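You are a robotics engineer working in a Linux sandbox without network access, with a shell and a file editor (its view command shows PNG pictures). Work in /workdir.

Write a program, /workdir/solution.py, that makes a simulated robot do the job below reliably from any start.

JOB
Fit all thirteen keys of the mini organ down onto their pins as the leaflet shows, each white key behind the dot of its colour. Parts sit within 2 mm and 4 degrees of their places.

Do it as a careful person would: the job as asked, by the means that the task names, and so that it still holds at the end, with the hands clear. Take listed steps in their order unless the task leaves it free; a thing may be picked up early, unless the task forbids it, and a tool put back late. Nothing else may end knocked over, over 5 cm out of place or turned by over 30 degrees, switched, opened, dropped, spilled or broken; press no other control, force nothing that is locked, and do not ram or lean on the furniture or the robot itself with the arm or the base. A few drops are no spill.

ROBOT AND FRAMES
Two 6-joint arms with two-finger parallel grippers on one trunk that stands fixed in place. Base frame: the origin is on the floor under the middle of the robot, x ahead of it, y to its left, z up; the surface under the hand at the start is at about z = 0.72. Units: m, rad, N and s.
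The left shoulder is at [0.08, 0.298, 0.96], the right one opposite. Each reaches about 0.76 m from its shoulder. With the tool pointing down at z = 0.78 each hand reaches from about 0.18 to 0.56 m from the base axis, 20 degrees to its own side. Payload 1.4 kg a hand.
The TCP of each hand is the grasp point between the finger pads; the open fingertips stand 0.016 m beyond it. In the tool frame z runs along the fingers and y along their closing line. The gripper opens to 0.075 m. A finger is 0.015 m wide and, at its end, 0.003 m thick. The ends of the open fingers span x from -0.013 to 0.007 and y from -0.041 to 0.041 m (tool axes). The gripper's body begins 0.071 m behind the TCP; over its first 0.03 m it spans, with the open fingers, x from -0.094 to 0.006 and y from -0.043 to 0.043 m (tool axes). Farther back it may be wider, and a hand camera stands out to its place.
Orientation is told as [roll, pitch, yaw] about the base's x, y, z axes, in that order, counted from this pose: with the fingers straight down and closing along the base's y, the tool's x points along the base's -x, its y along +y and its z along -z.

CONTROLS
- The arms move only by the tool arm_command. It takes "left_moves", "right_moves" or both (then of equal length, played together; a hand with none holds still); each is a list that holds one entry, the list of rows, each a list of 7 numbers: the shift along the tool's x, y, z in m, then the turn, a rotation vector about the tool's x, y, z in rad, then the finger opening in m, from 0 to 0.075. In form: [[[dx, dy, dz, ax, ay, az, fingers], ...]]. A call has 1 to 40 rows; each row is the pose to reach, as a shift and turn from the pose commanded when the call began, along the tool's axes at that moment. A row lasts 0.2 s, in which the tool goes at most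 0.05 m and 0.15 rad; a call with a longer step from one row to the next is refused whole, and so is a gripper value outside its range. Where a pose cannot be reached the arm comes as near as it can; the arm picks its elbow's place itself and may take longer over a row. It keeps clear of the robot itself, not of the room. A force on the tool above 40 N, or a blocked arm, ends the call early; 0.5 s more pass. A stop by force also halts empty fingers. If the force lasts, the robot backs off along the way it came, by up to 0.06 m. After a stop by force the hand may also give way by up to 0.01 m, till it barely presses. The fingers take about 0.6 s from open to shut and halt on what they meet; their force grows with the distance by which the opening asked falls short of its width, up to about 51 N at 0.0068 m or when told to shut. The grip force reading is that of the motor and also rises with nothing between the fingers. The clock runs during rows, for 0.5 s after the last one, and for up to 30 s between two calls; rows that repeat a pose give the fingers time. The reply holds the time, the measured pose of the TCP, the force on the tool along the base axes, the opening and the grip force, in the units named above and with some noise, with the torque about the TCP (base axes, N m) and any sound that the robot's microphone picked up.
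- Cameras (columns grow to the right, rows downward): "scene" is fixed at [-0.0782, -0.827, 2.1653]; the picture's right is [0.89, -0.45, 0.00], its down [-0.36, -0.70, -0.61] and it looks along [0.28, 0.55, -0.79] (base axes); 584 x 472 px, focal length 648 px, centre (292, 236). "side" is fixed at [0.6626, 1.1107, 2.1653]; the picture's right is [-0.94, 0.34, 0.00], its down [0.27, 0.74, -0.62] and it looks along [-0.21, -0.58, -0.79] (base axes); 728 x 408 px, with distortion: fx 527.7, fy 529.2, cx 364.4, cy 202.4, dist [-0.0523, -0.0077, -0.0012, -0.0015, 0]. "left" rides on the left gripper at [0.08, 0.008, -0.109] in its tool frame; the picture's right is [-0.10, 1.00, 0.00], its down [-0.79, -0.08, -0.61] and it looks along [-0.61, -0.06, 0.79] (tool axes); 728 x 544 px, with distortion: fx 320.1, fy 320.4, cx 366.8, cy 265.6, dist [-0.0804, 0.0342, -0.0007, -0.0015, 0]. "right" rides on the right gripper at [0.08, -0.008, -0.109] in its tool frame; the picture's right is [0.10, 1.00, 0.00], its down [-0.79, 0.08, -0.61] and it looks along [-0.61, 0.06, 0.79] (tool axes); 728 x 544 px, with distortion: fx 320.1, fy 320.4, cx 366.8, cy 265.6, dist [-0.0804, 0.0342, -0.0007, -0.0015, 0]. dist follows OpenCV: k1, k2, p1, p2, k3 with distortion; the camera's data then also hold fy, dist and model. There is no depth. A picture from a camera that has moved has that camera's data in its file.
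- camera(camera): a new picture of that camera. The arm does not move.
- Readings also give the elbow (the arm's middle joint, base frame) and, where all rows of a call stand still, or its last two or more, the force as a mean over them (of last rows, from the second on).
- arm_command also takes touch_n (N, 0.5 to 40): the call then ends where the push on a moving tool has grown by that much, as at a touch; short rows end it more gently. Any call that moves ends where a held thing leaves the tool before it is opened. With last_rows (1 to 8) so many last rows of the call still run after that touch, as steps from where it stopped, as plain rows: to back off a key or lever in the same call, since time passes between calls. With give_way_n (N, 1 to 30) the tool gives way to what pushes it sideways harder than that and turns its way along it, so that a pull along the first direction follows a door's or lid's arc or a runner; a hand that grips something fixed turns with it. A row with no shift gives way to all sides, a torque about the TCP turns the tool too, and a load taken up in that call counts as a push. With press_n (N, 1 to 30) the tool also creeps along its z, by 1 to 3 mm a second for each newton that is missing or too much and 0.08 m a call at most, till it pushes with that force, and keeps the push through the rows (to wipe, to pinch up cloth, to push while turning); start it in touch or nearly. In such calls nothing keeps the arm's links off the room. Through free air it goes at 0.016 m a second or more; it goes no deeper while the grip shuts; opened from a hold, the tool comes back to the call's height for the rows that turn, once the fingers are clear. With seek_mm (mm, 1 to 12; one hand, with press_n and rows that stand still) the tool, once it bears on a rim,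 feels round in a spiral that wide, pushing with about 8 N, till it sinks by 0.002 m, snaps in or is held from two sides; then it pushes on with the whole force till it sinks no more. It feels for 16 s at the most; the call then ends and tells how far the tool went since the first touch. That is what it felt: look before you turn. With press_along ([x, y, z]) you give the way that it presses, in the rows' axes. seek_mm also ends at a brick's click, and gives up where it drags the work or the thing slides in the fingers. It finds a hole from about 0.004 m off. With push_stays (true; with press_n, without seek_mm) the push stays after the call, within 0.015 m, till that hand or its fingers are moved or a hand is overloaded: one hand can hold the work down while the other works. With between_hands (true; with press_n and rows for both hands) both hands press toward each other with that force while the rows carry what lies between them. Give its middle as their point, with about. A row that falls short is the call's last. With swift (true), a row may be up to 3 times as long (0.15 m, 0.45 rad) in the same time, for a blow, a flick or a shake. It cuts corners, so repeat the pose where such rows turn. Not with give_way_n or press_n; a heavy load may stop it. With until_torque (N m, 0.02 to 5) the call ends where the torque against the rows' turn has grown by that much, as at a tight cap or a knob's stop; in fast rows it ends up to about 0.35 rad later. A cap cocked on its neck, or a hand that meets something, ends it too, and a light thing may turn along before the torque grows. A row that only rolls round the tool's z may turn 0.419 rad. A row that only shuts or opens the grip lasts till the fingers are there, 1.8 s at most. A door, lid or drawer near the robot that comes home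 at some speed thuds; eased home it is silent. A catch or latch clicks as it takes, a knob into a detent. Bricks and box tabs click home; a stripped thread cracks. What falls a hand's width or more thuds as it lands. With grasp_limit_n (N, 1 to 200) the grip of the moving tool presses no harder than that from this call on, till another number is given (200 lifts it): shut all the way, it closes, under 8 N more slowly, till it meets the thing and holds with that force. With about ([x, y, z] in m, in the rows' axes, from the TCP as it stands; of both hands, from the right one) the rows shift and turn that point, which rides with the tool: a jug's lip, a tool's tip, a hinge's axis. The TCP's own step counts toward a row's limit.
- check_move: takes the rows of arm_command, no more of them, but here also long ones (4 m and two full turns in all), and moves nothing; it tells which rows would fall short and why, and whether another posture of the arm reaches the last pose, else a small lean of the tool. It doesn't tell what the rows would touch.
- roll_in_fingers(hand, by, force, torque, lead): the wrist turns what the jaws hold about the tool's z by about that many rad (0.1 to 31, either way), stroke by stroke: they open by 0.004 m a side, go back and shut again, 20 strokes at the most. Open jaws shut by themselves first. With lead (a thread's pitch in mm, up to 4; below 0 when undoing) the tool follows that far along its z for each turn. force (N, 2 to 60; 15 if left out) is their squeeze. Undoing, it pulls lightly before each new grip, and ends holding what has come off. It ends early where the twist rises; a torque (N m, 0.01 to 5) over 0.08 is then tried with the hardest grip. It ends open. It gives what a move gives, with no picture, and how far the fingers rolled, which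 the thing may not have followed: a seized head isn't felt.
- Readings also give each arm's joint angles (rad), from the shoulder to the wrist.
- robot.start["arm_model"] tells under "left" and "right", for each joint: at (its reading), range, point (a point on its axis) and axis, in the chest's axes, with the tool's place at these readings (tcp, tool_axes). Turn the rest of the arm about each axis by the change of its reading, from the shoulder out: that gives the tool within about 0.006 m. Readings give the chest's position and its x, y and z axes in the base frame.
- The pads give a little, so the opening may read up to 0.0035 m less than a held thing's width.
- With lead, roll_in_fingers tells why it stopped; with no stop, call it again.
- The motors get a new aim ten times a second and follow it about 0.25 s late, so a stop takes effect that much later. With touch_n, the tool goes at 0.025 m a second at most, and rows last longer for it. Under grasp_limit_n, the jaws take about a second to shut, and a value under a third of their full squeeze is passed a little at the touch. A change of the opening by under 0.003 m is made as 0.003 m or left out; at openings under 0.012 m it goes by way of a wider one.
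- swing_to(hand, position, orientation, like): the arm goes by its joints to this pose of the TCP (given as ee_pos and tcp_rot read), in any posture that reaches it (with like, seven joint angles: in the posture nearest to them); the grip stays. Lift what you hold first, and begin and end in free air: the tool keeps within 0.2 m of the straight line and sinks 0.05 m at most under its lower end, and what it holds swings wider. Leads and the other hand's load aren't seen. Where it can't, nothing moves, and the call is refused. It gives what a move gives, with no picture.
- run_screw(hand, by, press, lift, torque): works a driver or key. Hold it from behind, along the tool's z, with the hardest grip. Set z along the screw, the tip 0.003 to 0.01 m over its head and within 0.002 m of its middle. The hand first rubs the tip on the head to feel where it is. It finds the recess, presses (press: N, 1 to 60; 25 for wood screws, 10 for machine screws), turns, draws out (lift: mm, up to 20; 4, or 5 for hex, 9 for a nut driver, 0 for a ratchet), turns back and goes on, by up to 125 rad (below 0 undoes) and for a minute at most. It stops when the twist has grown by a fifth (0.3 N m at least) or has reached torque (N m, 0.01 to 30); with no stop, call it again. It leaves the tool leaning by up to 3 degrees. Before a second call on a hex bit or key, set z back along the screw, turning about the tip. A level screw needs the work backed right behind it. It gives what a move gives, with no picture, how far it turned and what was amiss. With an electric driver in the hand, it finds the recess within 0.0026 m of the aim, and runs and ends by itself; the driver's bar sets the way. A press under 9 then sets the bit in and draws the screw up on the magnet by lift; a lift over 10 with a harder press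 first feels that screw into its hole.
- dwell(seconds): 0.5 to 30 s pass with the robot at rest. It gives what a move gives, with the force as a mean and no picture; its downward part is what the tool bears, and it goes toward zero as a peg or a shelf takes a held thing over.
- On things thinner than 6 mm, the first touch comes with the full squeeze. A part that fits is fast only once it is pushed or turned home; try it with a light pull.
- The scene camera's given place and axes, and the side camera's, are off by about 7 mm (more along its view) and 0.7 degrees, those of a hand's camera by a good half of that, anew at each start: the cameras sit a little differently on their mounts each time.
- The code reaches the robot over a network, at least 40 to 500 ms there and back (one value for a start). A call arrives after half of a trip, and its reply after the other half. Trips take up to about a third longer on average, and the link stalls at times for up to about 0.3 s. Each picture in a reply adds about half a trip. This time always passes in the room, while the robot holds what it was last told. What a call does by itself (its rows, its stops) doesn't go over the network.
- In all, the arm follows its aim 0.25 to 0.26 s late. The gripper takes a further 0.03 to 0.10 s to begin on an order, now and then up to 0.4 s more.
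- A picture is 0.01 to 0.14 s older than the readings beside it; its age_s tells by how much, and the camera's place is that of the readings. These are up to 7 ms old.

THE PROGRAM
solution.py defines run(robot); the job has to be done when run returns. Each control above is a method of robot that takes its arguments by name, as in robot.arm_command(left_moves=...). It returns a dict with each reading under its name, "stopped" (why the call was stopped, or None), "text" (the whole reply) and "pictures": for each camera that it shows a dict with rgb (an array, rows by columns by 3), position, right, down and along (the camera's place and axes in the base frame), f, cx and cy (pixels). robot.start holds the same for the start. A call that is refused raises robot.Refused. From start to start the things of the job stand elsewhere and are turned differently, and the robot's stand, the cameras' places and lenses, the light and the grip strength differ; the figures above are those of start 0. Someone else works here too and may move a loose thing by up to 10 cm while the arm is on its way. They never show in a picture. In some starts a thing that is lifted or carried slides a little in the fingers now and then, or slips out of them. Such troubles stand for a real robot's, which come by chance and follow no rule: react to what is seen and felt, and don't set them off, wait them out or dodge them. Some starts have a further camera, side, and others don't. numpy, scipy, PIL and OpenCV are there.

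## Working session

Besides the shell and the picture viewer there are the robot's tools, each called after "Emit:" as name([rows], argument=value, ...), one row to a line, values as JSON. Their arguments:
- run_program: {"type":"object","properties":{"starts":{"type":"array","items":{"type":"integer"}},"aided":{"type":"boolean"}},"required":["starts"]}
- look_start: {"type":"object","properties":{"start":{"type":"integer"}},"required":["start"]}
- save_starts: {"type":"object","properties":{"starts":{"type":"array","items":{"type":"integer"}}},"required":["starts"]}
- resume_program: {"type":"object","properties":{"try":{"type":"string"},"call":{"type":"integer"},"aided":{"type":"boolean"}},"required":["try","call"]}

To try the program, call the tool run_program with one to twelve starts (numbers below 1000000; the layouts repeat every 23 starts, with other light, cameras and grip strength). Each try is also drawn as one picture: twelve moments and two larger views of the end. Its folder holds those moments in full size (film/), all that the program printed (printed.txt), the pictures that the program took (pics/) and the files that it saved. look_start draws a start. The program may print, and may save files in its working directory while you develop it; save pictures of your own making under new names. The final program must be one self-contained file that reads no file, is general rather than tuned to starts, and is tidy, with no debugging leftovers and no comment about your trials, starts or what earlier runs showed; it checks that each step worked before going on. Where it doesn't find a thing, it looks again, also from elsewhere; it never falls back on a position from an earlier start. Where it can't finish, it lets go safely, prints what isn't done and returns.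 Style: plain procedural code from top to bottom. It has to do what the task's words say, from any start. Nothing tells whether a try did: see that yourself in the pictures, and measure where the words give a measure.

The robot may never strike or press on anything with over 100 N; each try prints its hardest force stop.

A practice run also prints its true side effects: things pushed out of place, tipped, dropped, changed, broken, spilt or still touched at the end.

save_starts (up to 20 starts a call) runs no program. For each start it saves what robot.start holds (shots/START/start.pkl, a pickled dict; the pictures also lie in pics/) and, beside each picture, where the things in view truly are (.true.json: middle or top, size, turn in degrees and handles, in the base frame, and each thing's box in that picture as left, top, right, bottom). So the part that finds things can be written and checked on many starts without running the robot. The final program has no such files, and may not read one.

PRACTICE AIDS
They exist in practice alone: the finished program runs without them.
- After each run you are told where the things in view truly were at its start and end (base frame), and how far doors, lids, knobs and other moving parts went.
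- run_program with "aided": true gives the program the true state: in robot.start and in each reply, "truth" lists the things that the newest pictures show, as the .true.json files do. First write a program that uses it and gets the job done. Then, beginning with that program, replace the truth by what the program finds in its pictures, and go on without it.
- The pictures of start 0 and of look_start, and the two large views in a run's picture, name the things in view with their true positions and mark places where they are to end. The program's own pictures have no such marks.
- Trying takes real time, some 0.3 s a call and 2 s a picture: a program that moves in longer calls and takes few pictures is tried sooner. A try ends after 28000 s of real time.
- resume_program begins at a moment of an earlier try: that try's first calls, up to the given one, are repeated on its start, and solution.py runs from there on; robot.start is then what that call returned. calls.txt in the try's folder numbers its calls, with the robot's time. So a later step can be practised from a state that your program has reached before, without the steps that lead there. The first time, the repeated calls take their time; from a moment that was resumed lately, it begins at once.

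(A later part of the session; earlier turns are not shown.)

View /workdir/v/a.png

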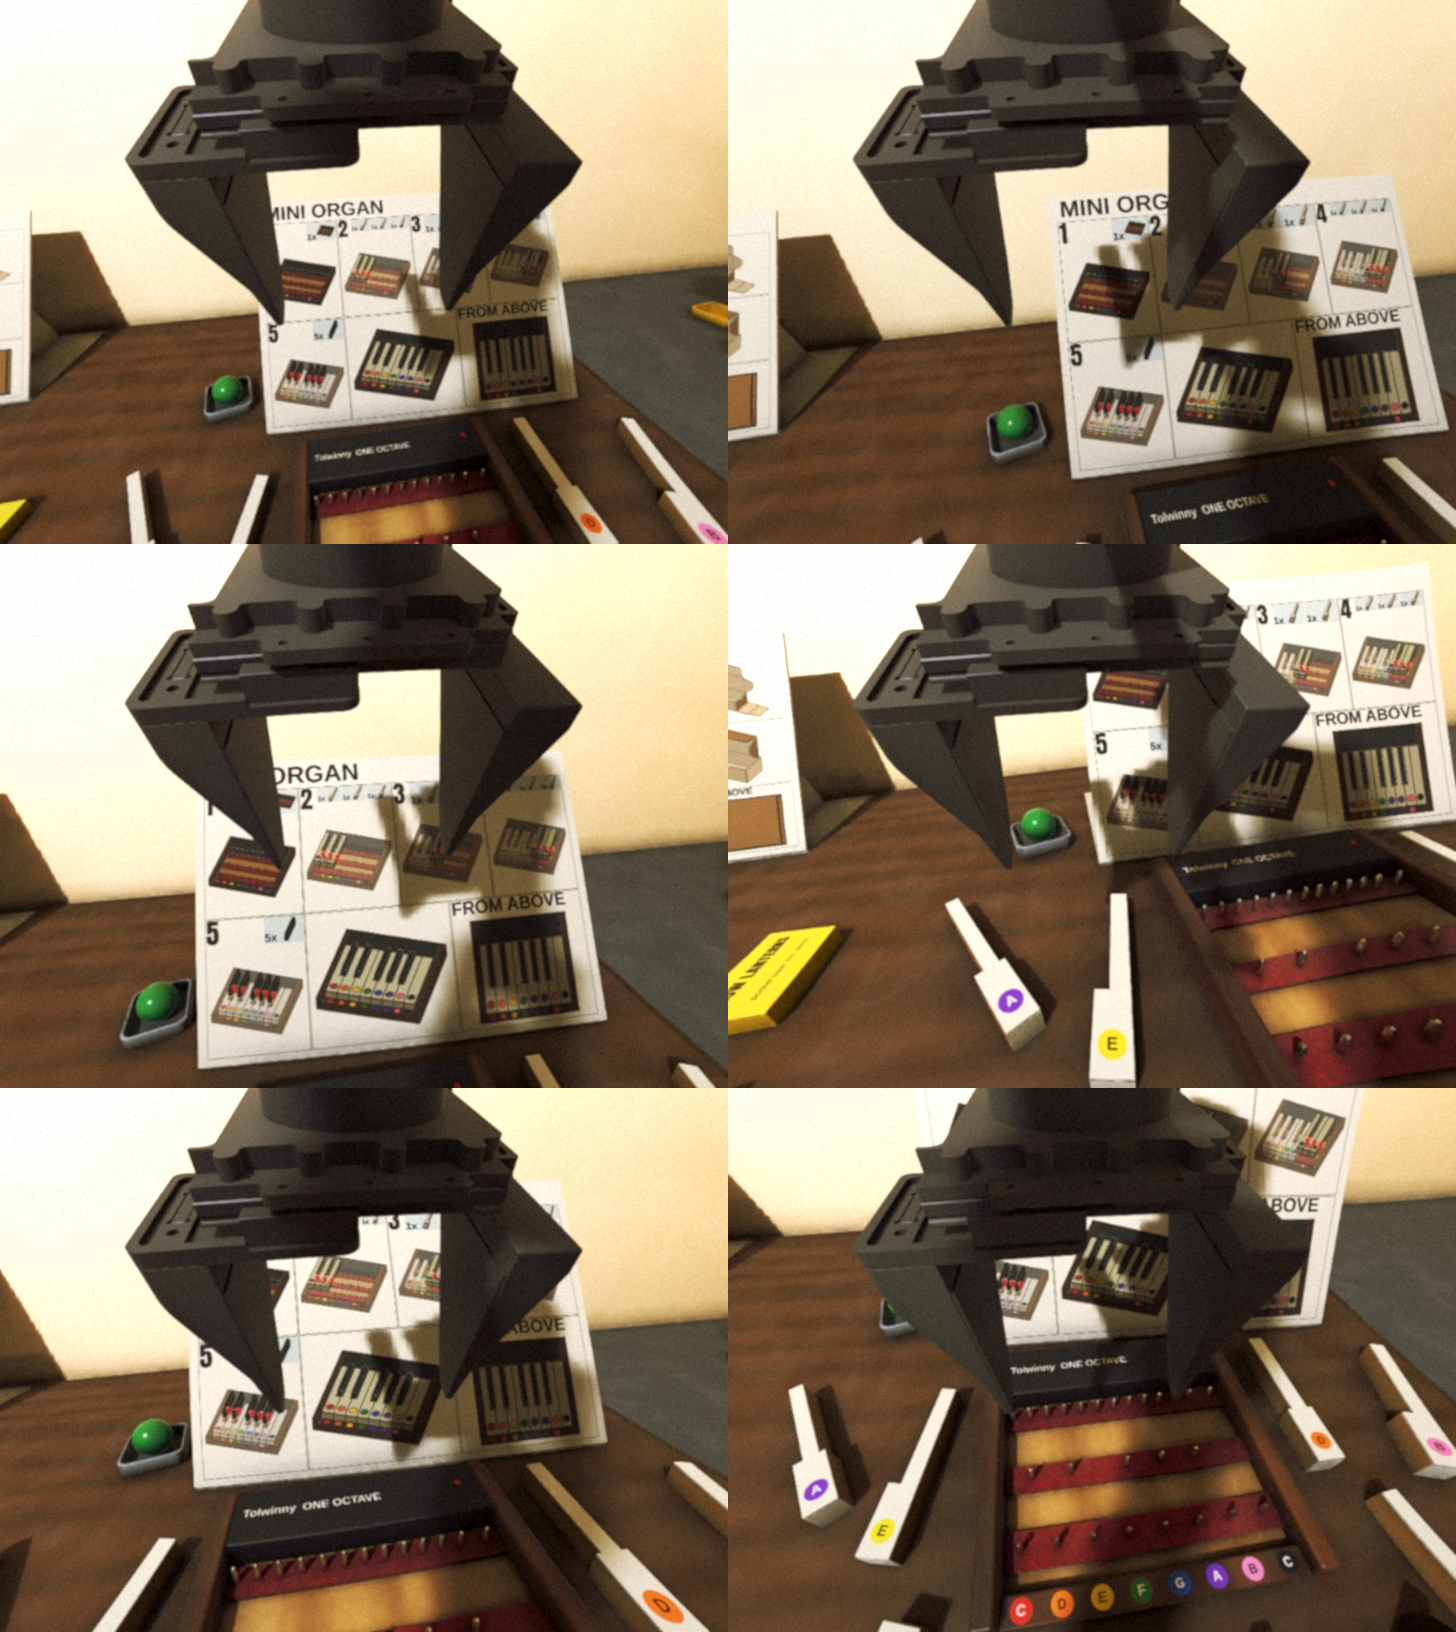

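View /workdir/v/b.png

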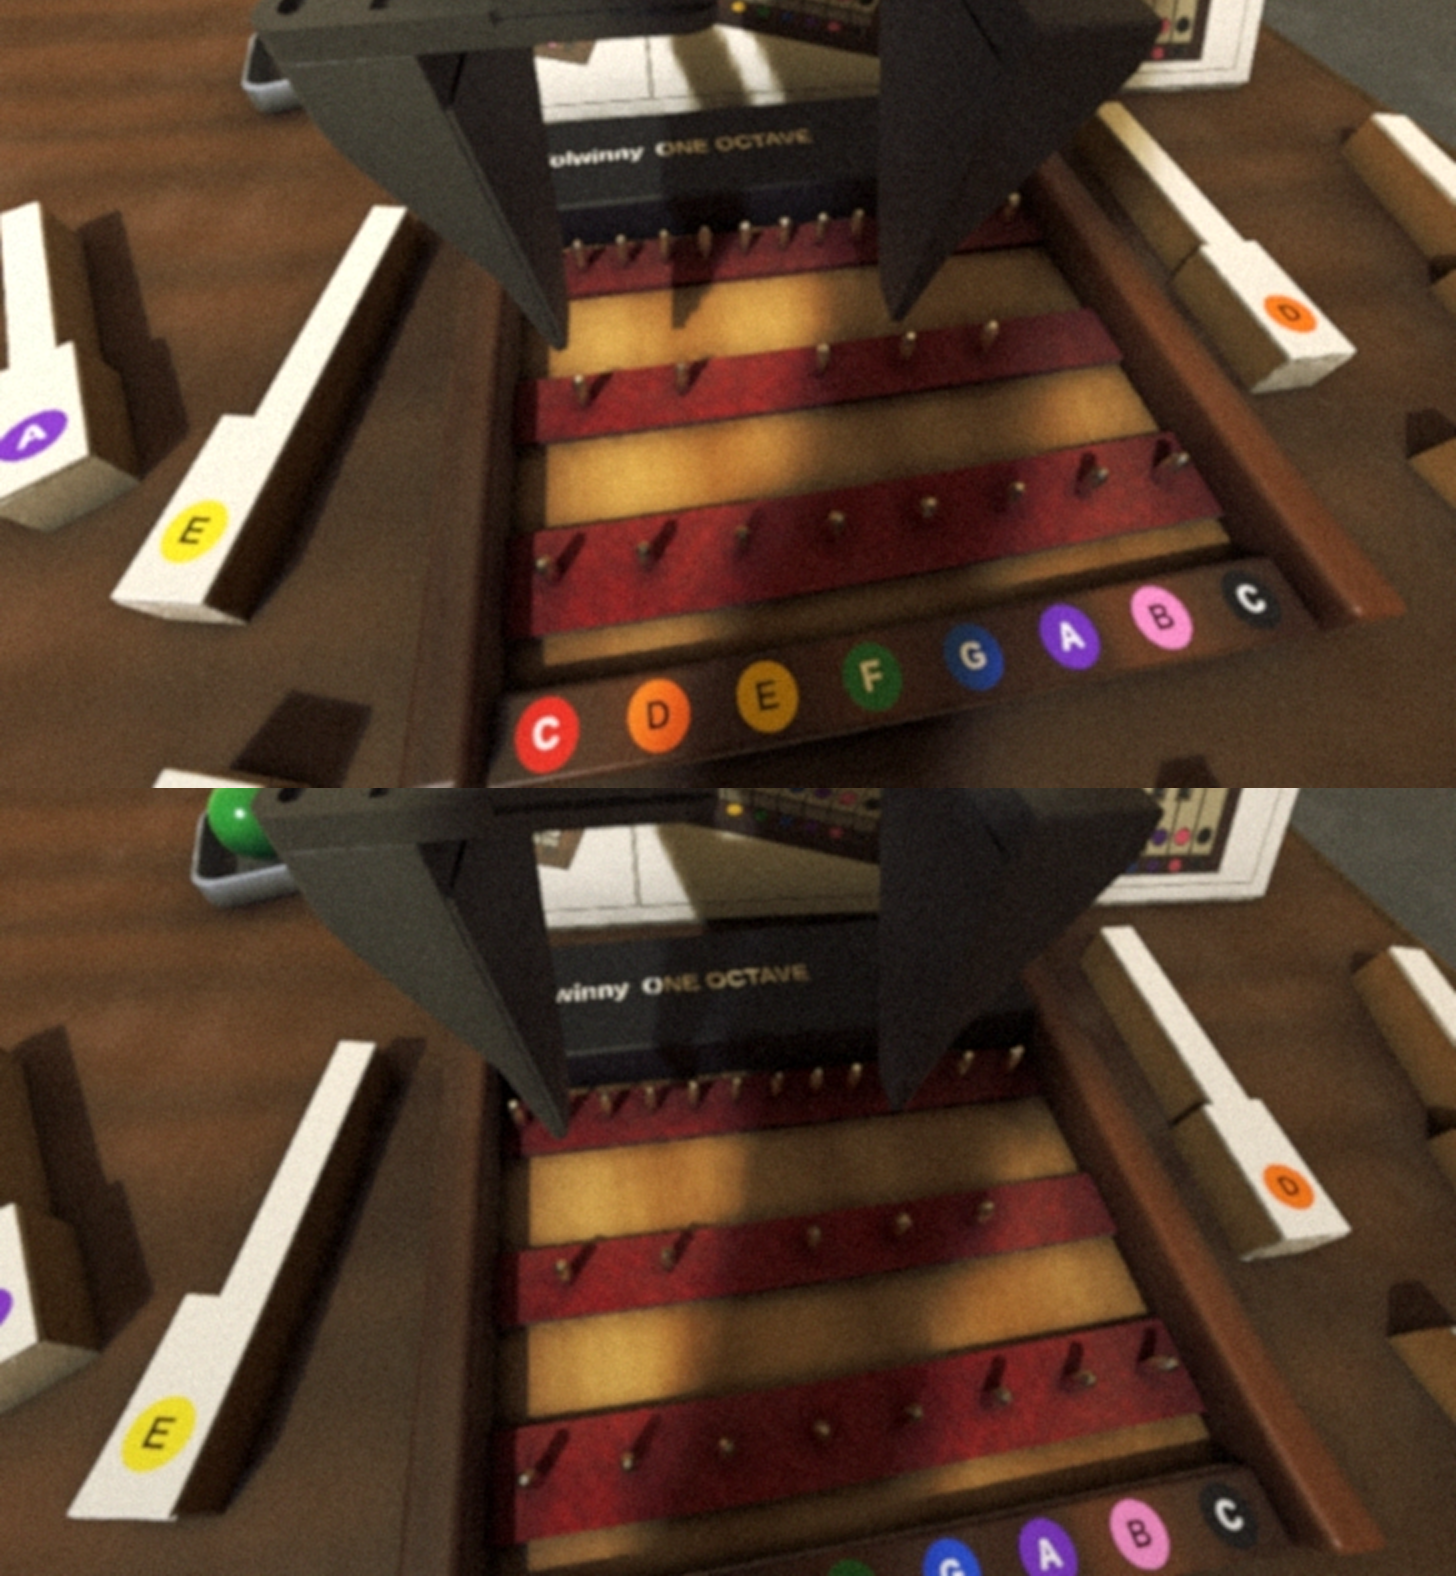

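```bash
cd /workdir; cat > kin.py <<'E'
import numpy as np, pickle
from scipy.spatial.transform import Rotation as Rot
R0=np.diag([-1.,1.,-1.])
def rpy2R(r): return Rot.from_euler('xyz',r).as_matrix()@R0
def R2rpy(R): return Rot.from_matrix(R@R0.T).as_euler('xyz')
def rotv(w):
    t=np.linalg.norm(w)
    if t<1e-12: return np.eye(3)
    k=np.asarray(w)/t; K=np.array([[0,-k[2],k[1]],[k[2],0,-k[0]],[-k[1],k[0],0]])
    return np.eye(3)+np.sin(t)*K+(1-np.cos(t))*K@K
def logR(R): return Rot.from_matrix(R).as_rotvec()
J6=[0,1,3,4,5,6]
def arm(start,h):
    m=start['arm_model'][h]; c=np.array(start['chest position'])
    ax=np.array(m['axis'])[J6]; ax/=np.linalg.norm(ax,axis=1)[:,None]
    U,_,V=np.linalg.svd(np.array(m['tool_axes']).T)
    return dict(at=np.array(m['at'])[J6],lim=np.array(m['range'])[J6],pt=np.array(m['point'])[J6]+c,ax=ax,tcp=np.array(m['tcp'])+c,R=U@V)
def fk(A,q):
    R=np.eye(3);t=np.zeros(3);P=[];X=[]
    for i in range(6):
        P.append(R@A['pt'][i]+t);X.append(R@A['ax'][i])
        Ri=rotv(A['ax'][i]*(q[i]-A['at'][i]))
        t=t+R@(A['pt'][i]-Ri@A['pt'][i]);R=R@Ri
    p=R@A['tcp']+t
    X=np.array(X);P=np.array(P)
    return p,R@A['R'],np.vstack([np.cross(X,p-P).T,X.T]),P
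def ik(A,p,R,q0=None,margin=0.02):
    q=A['at'].copy() if q0 is None else q0.copy()
    for it in range(60):
        pp,RR,J,_=fk(A,q)
        e=np.r_[p-pp,0.2*logR(R@RR.T)]
        if np.linalg.norm(e)<1e-5: break
        J=J*np.r_[1,1,1,.2,.2,.2][:,None]
        dq=np.linalg.solve(J.T@J+1e-5*np.eye(6),J.T@e)
        dq*=min(1,0.4/np.abs(dq).max())
        q=np.clip(q+dq,A['lim'][:,0]+margin,A['lim'][:,1]-margin)
    return q,np.linalg.norm(e)
if __name__=='__main__':
    np.set_printoptions(precision=3,suppress=True,linewidth=200)
    s=pickle.load(open('shots/1/start.pkl','rb'))
    A=arm(s,'left')
    print(A)
    for x in np.arange(0.3,0.72,0.04):
        o=[]
        for y in np.arange(-0.25,0.41,0.05):
            best=None
            for pitch in np.arange(0,-1.0,-0.05):
                q,e=ik(A,np.array([x,y,0.755]),rpy2R([0,pitch,0]))
                if e<1e-4 and q[2]<2.75: best=pitch;break
            o.append('  -- ' if best is None else '%5.2f'%-best)
        print('%.2f'%x,' '.join(o))
    print(np.arange(-0.25,0.41,0.05))
    print(ik(A,np.array([0.5,0.3,0.755]),rpy2R([0,0,0])))
E
python3 kin.py
```

```text
{'at': array([0.584, 0.358, 1.545, 1.243, 1.579, 0.585]), 'lim': array([[-2.583,  3.019],
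       [-1.536,  2.059],
       [ 0.035,  3.054],
       [-1.536,  1.536],
       [ 0.035,  3.107],
       [-2.059,  2.059]]), 'pt': array([[0.06 , 0.3  , 0.919],
       [0.077, 0.289, 0.96 ],
       [0.154, 0.238, 1.207],
       [0.363, 0.099, 1.184],
       [0.396, 0.078, 1.11 ],
       [0.363, 0.1  , 1.075]]), 'ax': array([[ 0.   ,  0.   , -1.   ],
       [ 0.551,  0.834,  0.   ],
       [ 0.551,  0.834,  0.   ],
       [ 0.551,  0.834,  0.   ],
       [ 0.834, -0.551, -0.005],
       [-0.   , -0.009,  1.   ]]), 'tcp': array([0.319, 0.101, 0.944]), 'R': array([[-1.   , -0.001,  0.   ],
       [-0.001,  1.   ,  0.009],
       [-0.   ,  0.009, -1.   ]])}
0.30   --   0.40 -0.00 -0.00 -0.00 -0.00 -0.00 -0.00 -0.00 -0.00 -0.00 -0.00 -0.00 -0.00
0.34   --   0.55  0.15 -0.00 -0.00 -0.00 -0.00 -0.00 -0.00 -0.00 -0.00 -0.00 -0.00 -0.00
0.38   --   0.70  0.35  0.05 -0.00 -0.00 -0.00 -0.00 -0.00 -0.00 -0.00 -0.00 -0.00 -0.00
0.42   --   0.80  0.50  0.20 -0.00 -0.00 -0.00 -0.00 -0.00 -0.00 -0.00 -0.00 -0.00 -0.00
0.46   --   0.95  0.65  0.40  0.20  0.05 -0.00 -0.00 -0.00 -0.00 -0.00 -0.00 -0.00 -0.00
0.50   --    --   0.80  0.55  0.35  0.20  0.05 -0.00 -0.00 -0.00 -0.00 -0.00 -0.00 -0.00
0.54   --    --   0.95  0.70  0.50  0.35  0.25  0.15  0.05 -0.00 -0.00 -0.00 -0.00 -0.00
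0.58   --    --    --   0.85  0.65  0.50  0.40  0.30  0.25  0.20  0.15  0.15  0.15  0.20
0.62   --    --    --    --   0.85  0.70  0.55  0.45  0.40  0.35  0.30  0.30  0.30  0.35
0.66   --    --    --    --    --   0.85  0.75  0.65  0.55  0.50  0.50  0.45  0.50  0.50
0.70   --    --    --    --    --    --   0.95  0.80  0.75  0.70  0.65  0.65  0.65  0.70
[-0.25 -0.2  -0.15 -0.1  -0.05 -0.    0.05  0.1   0.15  0.2   0.25  0.3   0.35  0.4 ]
(array([-0.   ,  1.058,  1.136,  0.947,  1.571, -0.   ]), np.float64(2.7708880980157303e-07))
```

```bash
cd /workdir; sed '/^if __name__/,$d' kin.py > k0.py; cat > lib1.py <<'E'
import cv2, time
np.set_printoptions(precision=4,suppress=True,linewidth=200)
S={}
def init(robot):
    S['robot']=robot; S['last']=robot.start
    for h in ('left','right'):
        S[h]=dict(p=np.array(robot.start[h+'_ee_pos']),R=rpy2R(robot.start[h+'_tcp_rot']),g=0.075,A=arm(robot.start,h))
def rows_to(h,p,R,g,step=0.04,astep=0.12,hold=0):
    c=S[h]
    d=c['R'].T@(np.array(p)-c['p']); w=Rot.from_matrix(c['R'].T@R).as_rotvec()
    n=max(1,int(np.ceil(max(np.linalg.norm(d)/step,np.linalg.norm(w)/astep))))
    q=np.array(S['last'][h+'_joint angles'])[J6]
    for i in range(1,n+1):
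        q,e=ik(c['A'],c['p']+c['R']@d*i/n,c['R']@rotv(w*i/n),q)
        if e>1e-3: raise RuntimeError('unreachable %s %s %s %s'%(h,p,i,q))
    rows=[[*map(float,d*i/n),*map(float,w*i/n),float(g)] for i in range(1,n+1)]
    return rows+[rows[-1]]*hold
def move(h,p=None,rpy=None,g=None,step=0.04,hold=0,R=None,**kw):
    c=S[h]
    p=c['p'] if p is None else np.array(p,float)
    if R is None: R=c['R'] if rpy is None else rpy2R(rpy)
    g=c['g'] if g is None else g
    r=S['robot'].arm_command(**{h+'_moves':[rows_to(h,p,R,g,step,hold=hold)]},**kw)
    c.update(p=p,R=R,g=g); S['last']=r
    print(h[0],'cmd',p,np.round(R2rpy(R),3),'err',np.round((r[h+'_ee_pos']-p)*1e3,1),np.round(logR(rpy2R(r[h+'_tcp_rot'])@R.T),3),'F',r[h+'_contact_force'],'gap',r[h+'_finger_gap'],r[h+'_grip_force'],'t',r['clock'],r['stopped'] or '')
    return r
def snap(cam,name):
    r=S['robot'].camera(camera=cam)
    pickle.dump(dict(r=r,last={k:v for k,v in S['last'].items() if k!='pictures'}),open(name+'.pkl','wb'))
    return r
E
cat > exp2.py <<'E'
def run(robot):
    init(robot)
    r=move('right',[0.3,-0.3,0.98])
    print(robot.check_move(left_moves=[[[0,0,0,0,0,0,0.075]]])['text'])
    print(robot.check_move(left_moves=[[[-0.5,0,0,0,0,0,0.075]]])['text'])
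    move('left',[0.47,0.1,0.82],[0,-0.2,0])
    p=np.array([0.47,0.1,0.82])
    for ax in range(3):
        for d in [0,1,2,3,4,5,6,5,4,3,2,1,0,-1,-2,-3,0]:
            move('left',p+np.eye(3)[ax]*d*1e-3)
    yaw=np.radians(-12)
    move('left',[0.483,0.213,0.80],[0,-0.1,yaw],g=0.04)
    snap('left','pre')
    move('left',[0.483,0.213,0.745],step=0.02)
    snap('left','down')
    move('left',g=0.0,hold=4)
    snap('left','grip')
    move('left',[0.483,0.213,0.86])
    snap('left','lift')
E
cat k0.py lib1.py exp2.py > solution.py
python3 - <<'E'
from k0 import *
s=pickle.load(open('shots/1/start.pkl','rb'))
L=arm(s,'left');Rr=arm(s,'right')
print(ik(L,np.array([0.38,0.05,0.95]),rpy2R([-1.3,0,0])))
for p in ([0.38,-0.05,0.98],[0.3,-0.05,0.98],[0.38,-0.02,1.0]):
  for yaw in (0.9,1.2,1.57):
    print(p,yaw,ik(Rr,np.array(p),rpy2R([0,-0.8,yaw])))
E
```

```text
(array([ 0.24154251,  0.40922022,  2.0472514 , -0.02619863,  0.36076795,
        0.7443678 ]), np.float64(1.638913202347549e-07))
[0.38, -0.05, 0.98] 0.9 (array([ 5.98531832e-01,  1.25408869e-03,  1.98447594e+00,  3.78854175e-01,
        1.35634259e+00, -2.13358350e-01]), np.float64(7.445871778492978e-07))
[0.38, -0.05, 0.98] 1.2 (array([ 0.52682831,  0.06562395,  1.89828516,  0.49977788,  1.10728966,
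       -0.50710729]), np.float64(2.9509831471105888e-06))
[0.38, -0.05, 0.98] 1.57 (array([ 0.46720842,  0.21378362,  1.69064942,  0.80217646,  0.87617059,
       -0.94310608]), np.float64(1.7342766850422221e-06))
[0.3, -0.05, 0.98] 0.9 (array([ 0.77384862, -0.24452692,  2.20263531,  0.38740343,  1.4806081 ,
       -0.08815688]), np.float64(5.892723356648193e-07))
[0.3, -0.05, 0.98] 1.2 (array([ 0.67814118, -0.19822846,  2.15334822,  0.45767025,  1.20528872,
       -0.38105161]), np.float64(1.3753324372805579e-06))
[0.3, -0.05, 0.98] 1.57 (array([ 0.59218167, -0.06810839,  2.00581091,  0.68161688,  0.93383585,
       -0.80200763]), np.float64(7.478787167989016e-08))
[0.38, -0.02, 1.0] 0.9 (array([ 0.67183173,  0.0565464 ,  1.84956012,  0.44853989,  1.40800444,
       -0.16041497]), np.float64(2.4314129101527133e-07))
[0.38, -0.02, 1.0] 1.2 (array([ 0.6011854 ,  0.1122364 ,  1.77259073,  0.55188678,  1.1547138 ,
       -0.44379582]), np.float64(8.184919888209368e-07))
[0.38, -0.02, 1.0] 1.57 (array([ 0.53911963,  0.25251096,  1.56993448,  0.83218665,  0.90817658,
       -0.86035088]), np.float64(2.944797172929748e-07))
```

Emit:
run_program(starts=[1], aided=true)

```text
start 1: the program ran to its end; ended at 77 s after 63 calls; force stops 0; side effects: ok e is still touched; picture: runs/004_start1/film.png
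truly, at the start (base frame, m): red-dot key middle [0.305, 0.306, 0.73], turned -87.0 degrees; orange-dot key middle [0.504, -0.108, 0.73], turned -92.0 degrees; yellow-dot key middle [0.483, 0.213, 0.73], turned -102.0 degrees; green-dot key middle [0.287, -0.226, 0.73], turned -101.0 degrees; blue-dot key middle [0.34, -0.137, 0.73], turned -87.0 degrees; purple-dot key middle [0.511, 0.306, 0.73], turned -59.0 degrees; pink-dot key middle [0.482, -0.213, 0.73], turned -107.0 degrees; black-dot key middle [0.316, 0.219, 0.73], turned -107.0 degrees; sharp key middle [0.264, 0.136, 0.736], turned -89.0 degrees; sharp key middle [0.287, 0.105, 0.736], turned -90.0 degrees; sharp key middle [0.278, 0.054, 0.736], turned -83.0 degrees; sharp key middle [0.289, 0.011, 0.736], turned -92.0 degrees; sharp key middle [0.313, -0.068, 0.736], turned 36.0 degrees; key frame middle [0.472, 0.05, 0.736], turned -90.0 degrees; leaflet middle [0.704, -0.013, 0.853], turned -92.0 degrees; album tin middle [0.298, 0.455, 0.728], turned -6.0 degrees
truly, at the end (base frame, m): red-dot key middle [0.305, 0.306, 0.73], turned -87.0 degrees; orange-dot key middle [0.504, -0.108, 0.73], turned -92.0 degrees; yellow-dot key middle [0.482, 0.218, 0.839], turned -105.0 degrees; green-dot key middle [0.287, -0.226, 0.73], turned -101.0 degrees; blue-dot key middle [0.34, -0.137, 0.73], turned -87.0 degrees; purple-dot key middle [0.511, 0.306, 0.73], turned -59.0 degrees; pink-dot key middle [0.482, -0.213, 0.73], turned -107.0 degrees; black-dot key middle [0.316, 0.219, 0.73], turned -107.0 degrees; sharp key middle [0.264, 0.136, 0.736], turned -89.0 degrees; sharp key middle [0.287, 0.105, 0.736], turned -90.0 degrees; sharp key middle [0.278, 0.054, 0.736], turned -83.0 degrees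; sharp key middle [0.289, 0.011, 0.736], turned -92.0 degrees; sharp key middle [0.313, -0.068, 0.736], turned 36.0 degrees; key frame middle [0.472, 0.05, 0.736], turned -90.0 degrees; trackball ball middle [0.683, 0.262, 0.744], turned 3.0 degrees; odds dish middle [0.683, 0.262, 0.729], turned 14.0 degrees
002] F [0.8, -0.2, 0.2] gap 0.0751 0.1 t 48.2 
l cmd [0.47  0.1   0.822] [ 0.  -0.2  0. ] err [-1.1  0.8 -1.4] [-0.002  0.003  0.004] F [-0.6, 0.1, -0.7] gap 0.0751 0.0 t 49.4 
l cmd [0.47  0.1   0.823] [ 0.  -0.2  0. ] err [-1.   0.8 -2.3] [-0.002  0.003  0.004] F [-0.3, -0.8, -0.4] gap 0.0751 0.0 t 50.6 
l cmd [0.47  0.1   0.824] [ 0.  -0.2  0. ] err [-1.2  1.  -3. ] [-0.     0.004  0.004] F [0.5, -1.2, -0.5] gap 0.0751 0.0 t 51.8 
l cmd [0.47  0.1   0.825] [ 0.  -0.2  0. ] err [-0.4  0.6 -2.6] [-0.002  0.004  0.002] F [0.2, 0.4, -1.4] gap 0.0751 0.0 t 53.0 
l cmd [0.47  0.1   0.826] [ 0.  -0.2  0. ] err [-1.3 -0.9 -3.2] [0.    0.005 0.   ] F [0.0, 1.4, -1.3] gap 0.0751 0.1 t 54.2 
l cmd [0.47  0.1   0.825] [ 0.  -0.2  0. ] err [-1.   0.2 -2.5] [-0.     0.005  0.002] F [1.1, -0.8, 0.1] gap 0.0751 0.1 t 55.5 
l cmd [0.47  0.1   0.824] [ 0.  -0.2  0. ] err [-0.9  0.5 -1.8] [-0.     0.005  0.002] F [-0.1, -0.4, 0.1] gap 0.0751 0.0 t 56.6 
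l cmd [0.47  0.1   0.823] [ 0.  -0.2  0. ] err [-0.8  1.  -0.6] [-0.     0.005  0.003] F [-0.8, 0.6, -0.2] gap 0.0751 0.1 t 57.8 
l cmd [0.47  0.1   0.822] [ 0.  -0.2  0. ] err [-0.7  0.6  0.4] [-0.002  0.005  0.001] F [0.4, 0.1, 0.0] gap 0.0751 0.1 t 59.0 
l cmd [0.47  0.1   0.821] [ 0.  -0.2  0. ] err [0.2 0.3 0.8] [-0.003 -0.001  0.003] F [1.0, -0.3, 0.4] gap 0.0751 0.0 t 60.3 
l cmd [0.47 0.1  0.82] [ 0.  -0.2  0. ] err [0.1 0.7 1.3] [-0.003 -0.001  0.003] F [1.4, 0.2, 0.4] gap 0.0751 0.0 t 61.5 
l cmd [0.47  0.1   0.819] [ 0.  -0.2  0. ] err [-0.1  0.5  1.4] [-0.003 -0.001  0.003] F [0.1, -1.0, 0.0] gap 0.0751 0.2 t 62.7 
l cmd [0.47  0.1   0.818] [ 0.  -0.2  0. ] err [-0.3  0.1  2.3] [-0.003 -0.001  0.003] F [-0.3, 0.1, -0.4] gap 0.0751 0.0 t 63.9 
l cmd [0.47  0.1   0.817] [ 0.  -0.2  0. ] err [ 0.  -0.1  3.3] [-0.003 -0.003  0.001] F [1.2, -0.6, 0.4] gap 0.0751 0.0 t 65.2 
l cmd [0.47 0.1  0.82] [ 0.  -0.2  0. ] err [-0.7 -0.8  0.7] [-0.003 -0.001 -0.001] F [-0.7, 0.3, 0.3] gap 0.0751 0.1 t 66.4 
l cmd [0.483 0.213 0.8  ] [-0.    -0.1   -0.209] err [2.1 0.4 2.2] [ 0.001 -0.006  0.007] F [0.6, -1.3, -0.7] gap 0.04 0.0 t 68.0 
l cmd [0.483 0.213 0.745] [-0.    -0.1   -0.209] err [1.5 0.3 3.2] [ 0.003 -0.006  0.007] F [0.3, -0.8, -0.5] gap 0.04 0.0 t 70.3 
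l cmd [0.483 0.213 0.745] [-0.    -0.1   -0.209] err [1.3 0.3 3.1] [ 0.001 -0.003  0.004] F [-0.8, 0.6, 0.1] gap 0.0122 55.9 t 73.3 
l cmd [0.483 0.213 0.86 ] [-0.    -0.1   -0.209] err [-1.6  1.  -2.6] [0.004 0.008 0.002] F [0.1, 0.5, -1.4] gap 0.0122 55.6 t 75.8
```

```bash
cd /workdir; head -45 runs/004_start1/printed.txt | cut -c1-250; cat > vw.py <<'E'
import sys,pickle,cv2,numpy as np
def load(f):
    d=pickle.load(open(f,'rb')); p=list(d['r']['pictures'].values())[0]; return p,d
def grid(ims,out,cols=2):
    while len(ims)%cols: ims.append(np.zeros_like(ims[0]))
    cv2.imwrite(out,np.vstack([np.hstack(ims[i:i+cols]) for i in range(0,len(ims),cols)]))
if __name__=='__main__':
    ims=[cv2.rotate(load(f)[0]['rgb'][...,::-1].copy(),cv2.ROTATE_180) for f in sys.argv[1:]]
    grid(ims,'v/a.png')
E
python3 vw.py runs/004_start1/{pre,down,grip,lift}.pkl
```

```text
r cmd [ 0.3  -0.3   0.98] [0.002 0.003 0.   ] err [ 3.9  0.4 -2.2] [-0.004 -0.003 -0.002] F [1.8, 0.3, 0.3] gap 0.0751 0.1 t 1.6 
every row is in reach
left hand would fall short: row 1 (row 1: joint 4 at its end (1 is at the shoulder); short by 0.382 m and 0.0 rad; no clear posture reaches the last pose from here)
l cmd [0.47 0.1  0.82] [ 0.  -0.2  0. ] err [-1.9 -3.3  1.4] [-0.005  0.004  0.004] F [1.0, -1.4, -0.1] gap 0.0751 0.0 t 4.6 
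l cmd [0.47 0.1  0.82] [ 0.  -0.2  0. ] err [-1.5 -3.5  1.3] [-0.003  0.003  0.004] F [-0.7, -0.1, 0.7] gap 0.0751 0.1 t 5.8 
l cmd [0.471 0.1   0.82 ] [ 0.  -0.2  0. ] err [-0.6 -3.   1.5] [-0.005 -0.001  0.004] F [-2.4, 1.3, 0.3] gap 0.0751 0.1 t 7.0 
l cmd [0.472 0.1   0.82 ] [ 0.  -0.2  0. ] err [-0.8 -2.3  1.2] [-0.005 -0.001  0.003] F [-2.5, 0.7, 0.3] gap 0.0751 0.0 t 8.2 
l cmd [0.473 0.1   0.82 ] [ 0.  -0.2  0. ] err [-1.4 -2.1  1.5] [-0.005 -0.001  0.003] F [-1.4, -0.6, 0.6] gap 0.0751 0.1 t 9.5 
l cmd [0.474 0.1   0.82 ] [ 0.  -0.2  0. ] err [-0.6 -2.   1.4] [-0.005 -0.002  0.004] F [-0.3, -0.6, 0.4] gap 0.0751 0.1 t 10.7 
l cmd [0.475 0.1   0.82 ] [ 0.  -0.2  0. ] err [-0.8 -0.3  1. ] [-0.004 -0.002  0.004] F [-2.0, 0.3, 0.1] gap 0.0751 0.1 t 11.9 
l cmd [0.476 0.1   0.82 ] [ 0.  -0.2  0. ] err [ 0.2 -1.1  1.7] [-0.005 -0.004  0.004] F [-1.7, 0.2, -0.4] gap 0.0751 0.1 t 13.1 
l cmd [0.475 0.1   0.82 ] [ 0.  -0.2  0. ] err [ 0.2 -0.9  1.1] [-0.004 -0.002  0.003] F [-0.5, -0.3, -0.2] gap 0.0751 0.1 t 14.4 
l cmd [0.474 0.1   0.82 ] [ 0.  -0.2  0. ] err [ 0.5 -1.   0.9] [-0.003 -0.001  0.002] F [0.9, -0.6, -0.3] gap 0.0751 0.0 t 15.6 
l cmd [0.473 0.1   0.82 ] [ 0.  -0.2  0. ] err [ 0.3 -0.9 -0.2] [-0.002  0.001  0.003] F [-0.2, -0.2, 0.5] gap 0.0751 0.0 t 16.8 
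l cmd [0.472 0.1   0.82 ] [ 0.  -0.2  0. ] err [-0.3 -0.2 -2.2] [-0.     0.007  0.002] F [0.6, -0.2, -0.5] gap 0.0751 0.1 t 18.0 
l cmd [0.471 0.1   0.82 ] [ 0.  -0.2  0. ] err [ 0.   0.1 -2.4] [-0.     0.007  0.002] F [0.5, -0.3, -0.3] gap 0.0751 0.1 t 19.1 
l cmd [0.47 0.1  0.82] [ 0.  -0.2  0. ] err [-0.8  1.  -2.6] [0.002 0.008 0.002] F [-0.2, 0.1, -0.2] gap 0.0751 0.0 t 20.4 
l cmd [0.469 0.1   0.82 ] [ 0.  -0.2  0. ] err [-1.   0.5 -2.7] [0.002 0.008 0.   ] F [0.9, -0.9, 0.0] gap 0.0751 0.1 t 21.5 
l cmd [0.468 0.1   0.82 ] [ 0.  -0.2  0. ] err [ 0.5  1.4 -2.7] [-0.     0.008  0.002] F [1.8, -0.2, -0.4] gap 0.0751 0.2 t 22.8 
l cmd [0.467 0.1   0.82 ] [ 0.  -0.2  0. ] err [-0.4  1.8 -2.5] [0.002 0.008 0.   ] F [0.6, -0.9, -0.7] gap 0.0751 0.0 t 24.0 
l cmd [0.47 0.1  0.82] [ 0.  -0.2  0. ] err [-0.1  0.9 -0.4] [-0.002  0.001  0.002] F [-1.1, 1.8, 0.0] gap 0.0751 0.0 t 25.2 
l cmd [0.47 0.1  0.82] [ 0.  -0.2  0. ] err [ 0.   0.7 -0.2] [-0.004 -0.001  0.002] F [-1.3, 0.0, 0.0] gap 0.0751 0.1 t 26.5 
l cmd [0.47  0.101 0.82 ] [ 0.  -0.2  0. ] err [0.1 0.  0. ] [-0.004 -0.001  0.002] F [1.3, -0.3, -0.9] gap 0.0751 0.1 t 27.7 
l cmd [0.47  0.102 0.82 ] [ 0.  -0.2  0. ] err [ 0.5 -0.2 -0.2] [-0.004 -0.001  0.002] F [1.6, -1.2, -0.5] gap 0.0751 0.0 t 28.9 
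l cmd [0.47  0.103 0.82 ] [ 0.  -0.2  0. ] err [ 0.5 -0.5 -0.3] [-0.002  0.001  0.003] F [1.1, -1.3, 0.1] gap 0.0751 0.0 t 30.1 
l cmd [0.47  0.104 0.82 ] [ 0.  -0.2  0. ] err [ 0.4 -1.5 -0.4] [-0.002  0.001  0.003] F [0.8, -1.5, -0.4] gap 0.0751 0.1 t 31.3 
l cmd [0.47  0.105 0.82 ] [ 0.  -0.2  0. ] err [-0.7 -1.4 -1.3] [-0.     0.002  0.003] F [3.6, -1.3, -0.4] gap 0.0751 0.0 t 32.5 
l cmd [0.47  0.106 0.82 ] [ 0.  -0.2  0. ] err [-1.2 -2.  -2.5] [-0.     0.005  0.004] F [1.0, -0.4, 0.3] gap 0.0751 0.0 t 33.7 
l cmd [0.47  0.105 0.82 ] [ 0.  -0.2  0. ] err [-1.2 -1.  -2.6] [-0.     0.006  0.004] F [-0.4, -0.4, 0.0] gap 0.0751 0.0 t 34.9 
l cmd [0.47  0.104 0.82 ] [ 0.  -0.2  0. ] err [-1.2 -0.  -2.5] [-0.     0.006  0.004] F [-0.2, -0.4, -0.1] gap 0.0751 0.0 t 36.1 
l cmd [0.47  0.103 0.82 ] [ 0.  -0.2  0. ] err [-1.4  0.5 -2.1] [-0.     0.005  0.002] F [-1.0, 0.1, -0.2] gap 0.0751 0.1 t 37.4 
l cmd [0.47  0.102 0.82 ] [ 0.  -0.2  0. ] err [-1.2  1.6 -2. ] [-0.     0.006  0.002] F [-0.4, -0.1, 0.2] gap 0.0751 0.0 t 38.6 
l cmd [0.47  0.101 0.82 ] [ 0.  -0.2  0. ] err [-0.9  1.3 -1.1] [-0.     0.003  0.002] F [-0.7, 0.1, -0.4] gap 0.0751 0.1 t 39.8 
l cmd [0.47 0.1  0.82] [ 0.  -0.2  0. ] err [-0.8  1.7 -0.9] [0.    0.003 0.   ] F [-0.4, 0.7, 0.7] gap 0.0751 0.1 t 41.0 
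l cmd [0.47  0.099 0.82 ] [ 0.  -0.2  0. ] err [-1.1  1.7 -0.4] [-0.002  0.003 -0.   ] F [-0.3, -1.1, 0.0] gap 0.0751 0.1 t 42.2 
l cmd [0.47  0.098 0.82 ] [ 0.  -0.2  0. ] err [-0.6  2.   0.5] [-0.002  0.001 -0.   ] F [-0.5, 0.7, 0.4] gap 0.0751 0.2 t 43.4 
l cmd [0.47  0.097 0.82 ] [ 0.  -0.2  0. ] err [-0.9  2.2  0.8] [-0.002  0.001 -0.   ] F [-1.0, -0.4, -0.3] gap 0.0751 0.2 t 44.6 
l cmd [0.47 0.1  0.82] [ 0.  -0.2  0. ] err [-0.6 -0.1  0.7] [-0.003  0.001  0.001] F [0.2, -0.9, -0.1] gap 0.0751 0.1 t 45.8 
l cmd [0.47 0.1  0.82] [ 0.  -0.2  0. ] err [-0.6 -0.1  0.6] [-0.002  0.001  0.002] F [0.0, -0.7, 0.0] gap 0.0751 0.1 t 47.0 
l cmd [0.47  0.1   0.821] [ 0.  -0.2  0. ] err [-0.7 -0.1 -0.4] [-0.002  0.001  0.002] F [0.8, -0.2, 0.2] gap 0.0751 0.1 t 48.2 
l cmd [0.47  0.1   0.822] [ 0.  -0.2  0. ] err [-1.1  0.8 -1.4] [-0.002  0.003  0.004] F [-0.6, 0.1, -0.7] gap 0.0751 0.0 t 49.4 
l cmd [0.47  0.1   0.823] [ 0.  -0.2  0. ] err [-1.   0.8 -2.3] [-0.002  0.003  0.004] F [-0.3, -0.8, -0.4] gap 0.0751 0.0 t 50.6 
l cmd [0.47  0.1   0.824] [ 0.  -0.2  0. ] err [-1.2  1.  -3. ] [-0.     0.004  0.004] F [0.5, -1.2, -0.5] gap 0.0751 0.0 t 51.8 
l cmd [0.47  0.1   0.825] [ 0.  -0.2  0. ] err [-0.4  0.6 -2.6] [-0.002  0.004  0.002] F [0.2, 0.4, -1.4] gap 0.0751 0.0 t 53.0 
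l cmd [0.47  0.1   0.826] [ 0.  -0.2  0. ] err [-1.3 -0.9 -3.2] [0.    0.005 0.   ] F [0.0, 1.4, -1.3] gap 0.0751 0.1 t 54.2 
```

View /workdir/v/a.png

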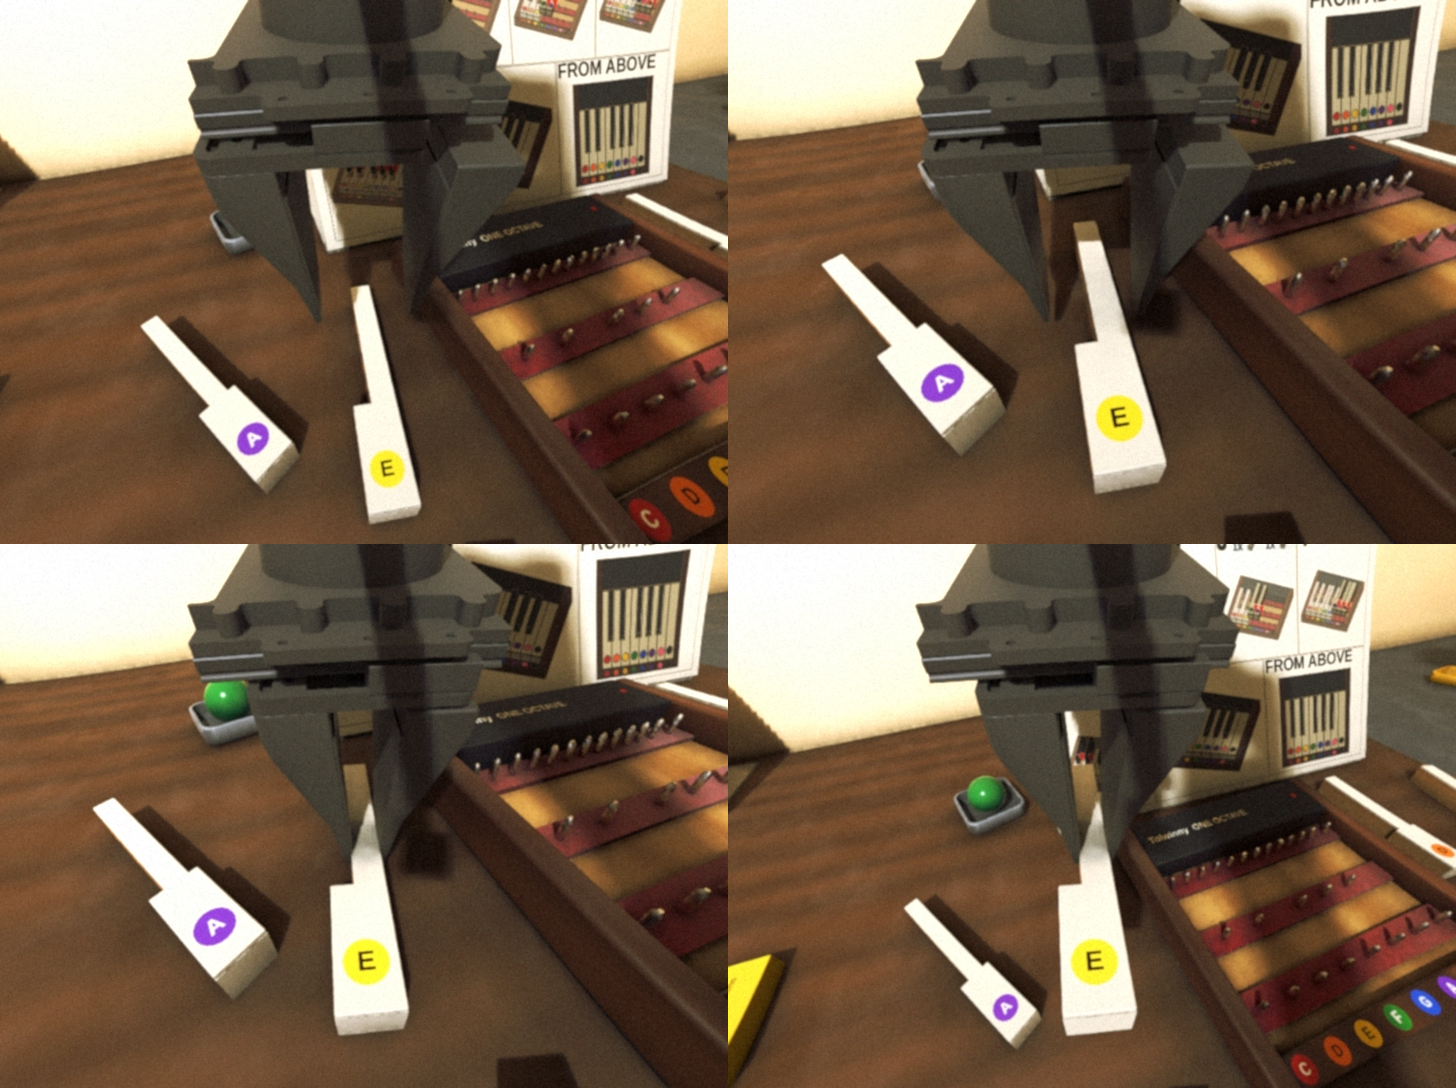

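```bash
cd /workdir; cat > exp3.py <<'E'
def run(robot):
    print(robot.start.keys())
    if 'arm_model' not in robot.start: robot.start['arm_model']=pickle.load(open('/workdir/shots/1/start.pkl','rb'))['arm_model']
    init(robot)
    S['left']['g']=0.0
    move('left',[0.40,0.16,0.95],[0,0,0])
    move('left',[0.40,0.11,0.96],[-1.3,0,0])
    move('right',[0.30,-0.10,0.98],[0,-0.8,1.2])
    snap('right','u0')
    move('right',[0.32,-0.03,1.0],[0,-0.8,1.2])
    snap('right','u1')
    move('right',[0.36,0.01,1.02],[0,-0.7,1.4])
    snap('right','u2')
    move('right',[0.36,0.04,1.05],[0,-0.6,1.4])
    snap('right','u3')
E
cat k0.py lib1.py exp3.py > solution.py
```

```text
(no output)
```

Emit:
resume_program(try="004_start1", call=62, aided=true)

```text
start 1: the program ran to its end; ended at 92 s after 10 calls; force stops 0; side effects: ok e is still touched; picture: runs/005_start1/film.png
truly, at the start (base frame, m): red-dot key middle [0.305, 0.306, 0.73], turned -87.0 degrees; orange-dot key middle [0.504, -0.108, 0.73], turned -92.0 degrees; yellow-dot key middle [0.483, 0.213, 0.73], turned -102.0 degrees; green-dot key middle [0.287, -0.226, 0.73], turned -101.0 degrees; blue-dot key middle [0.34, -0.137, 0.73], turned -87.0 degrees; purple-dot key middle [0.511, 0.306, 0.73], turned -59.0 degrees; pink-dot key middle [0.482, -0.213, 0.73], turned -107.0 degrees; black-dot key middle [0.316, 0.219, 0.73], turned -107.0 degrees; sharp key middle [0.264, 0.136, 0.736], turned -89.0 degrees; sharp key middle [0.287, 0.105, 0.736], turned -90.0 degrees; sharp key middle [0.278, 0.054, 0.736], turned -83.0 degrees; sharp key middle [0.289, 0.011, 0.736], turned -92.0 degrees; sharp key middle [0.313, -0.068, 0.736], turned 36.0 degrees; key frame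 middle [0.472, 0.05, 0.736], turned -90.0 degrees; leaflet middle [0.704, -0.013, 0.853], turned -92.0 degrees; album tin middle [0.298, 0.455, 0.728], turned -6.0 degrees
truly, at the end (base frame, m): red-dot key middle [0.305, 0.306, 0.73], turned -87.0 degrees; orange-dot key middle [0.504, -0.108, 0.73], turned -92.0 degrees; yellow-dot key middle [0.391, 0.092, 0.951], turned -115.0 degrees; green-dot key middle [0.287, -0.226, 0.73], turned -101.0 degrees; blue-dot key middle [0.34, -0.137, 0.73], turned -87.0 degrees; purple-dot key middle [0.511, 0.306, 0.73], turned -59.0 degrees; pink-dot key middle [0.482, -0.213, 0.73], turned -107.0 degrees; black-dot key middle [0.316, 0.219, 0.73], turned -107.0 degrees; sharp key middle [0.264, 0.136, 0.736], turned -89.0 degrees; sharp key middle [0.287, 0.105, 0.736], turned -90.0 degrees; sharp key middle [0.278, 0.054, 0.736], turned -83.0 degrees; sharp key middle [0.289, 0.011, 0.736], turned -92.0 degrees; sharp key middle [0.313, -0.068, 0.736], turned 36.0 degrees; key frame middle [0.472, 0.05, 0.736], turned -90.0 degrees; leaflet middle [0.704, -0.013, 0.853], turned -92.0 degrees; trackball ball middle [0.683, 0.262, 0.744], turned 3.0 degrees
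dict_keys(['stopped', 'text', 'clock', 'left_ee_pos', 'left_tcp_rot', 'left_contact_force', 'left_ft_torque', 'left_finger_gap', 'left_grip_force', 'left_joint angles', 'left_elbow', 'right_ee_pos', 'right_tcp_rot', 'right_contact_force', 'right_ft_torque', 'right_finger_gap', 'right_grip_force', 'right_joint angles', 'right_elbow', "left joints allow a turn about the tool's z of", 'chest position', 'chest axes', 'truth', 'pictures', 'arm_model'])
l cmd [0.4  0.16 0.95] [0. 0. 0.] err [ 2.4 -0.6 -0.9] [-0.    -0.005 -0.006] F [-3.7, 1.0, -1.5] gap 0.0122 56.1 t 77.6 
l cmd [0.4  0.11 0.96] [-1.3  0.   0. ] err [ 1.4 -1.2  1.7] [ 0.007 -0.016  0.001] F [1.0, -0.6, 0.6] gap 0.0122 55.5 t 80.9 
r cmd [ 0.3  -0.1   0.98] [-0.  -0.8  1.2] err [-2.9 -2.3  2.6] [ 0.003  0.004 -0.006] F [-0.3, -1.0, 0.4] gap 0.0751 0.0 t 84.3 
r cmd [ 0.32 -0.03  1.  ] [-0.  -0.8  1.2] err [-5.7 -0.4  0.6] [0.004 0.    0.001] F [-1.9, -2.2, -1.8] gap 0.0751 0.1 t 86.4 
r cmd [0.36 0.01 1.02] [ 0.  -0.7  1.4] err [-5.9  0.2  2.3] [ 0.004  0.006 -0.   ] F [-3.8, -2.0, -2.0] gap 0.0751 0.1 t 88.6 
r cmd [0.36 0.04 1.05] [-0.  -0.6  1.4] err [-5.1 -1.1  5.3] [ 0.002 -0.     0.005] F [-3.4, -2.4, -2.1] gap 0.0751 0.0 t 90.8
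```

```bash
cd /workdir; python3 vw.py runs/005_start1/u{0,1,2,3}.pkl
```

```text
(no output)
```

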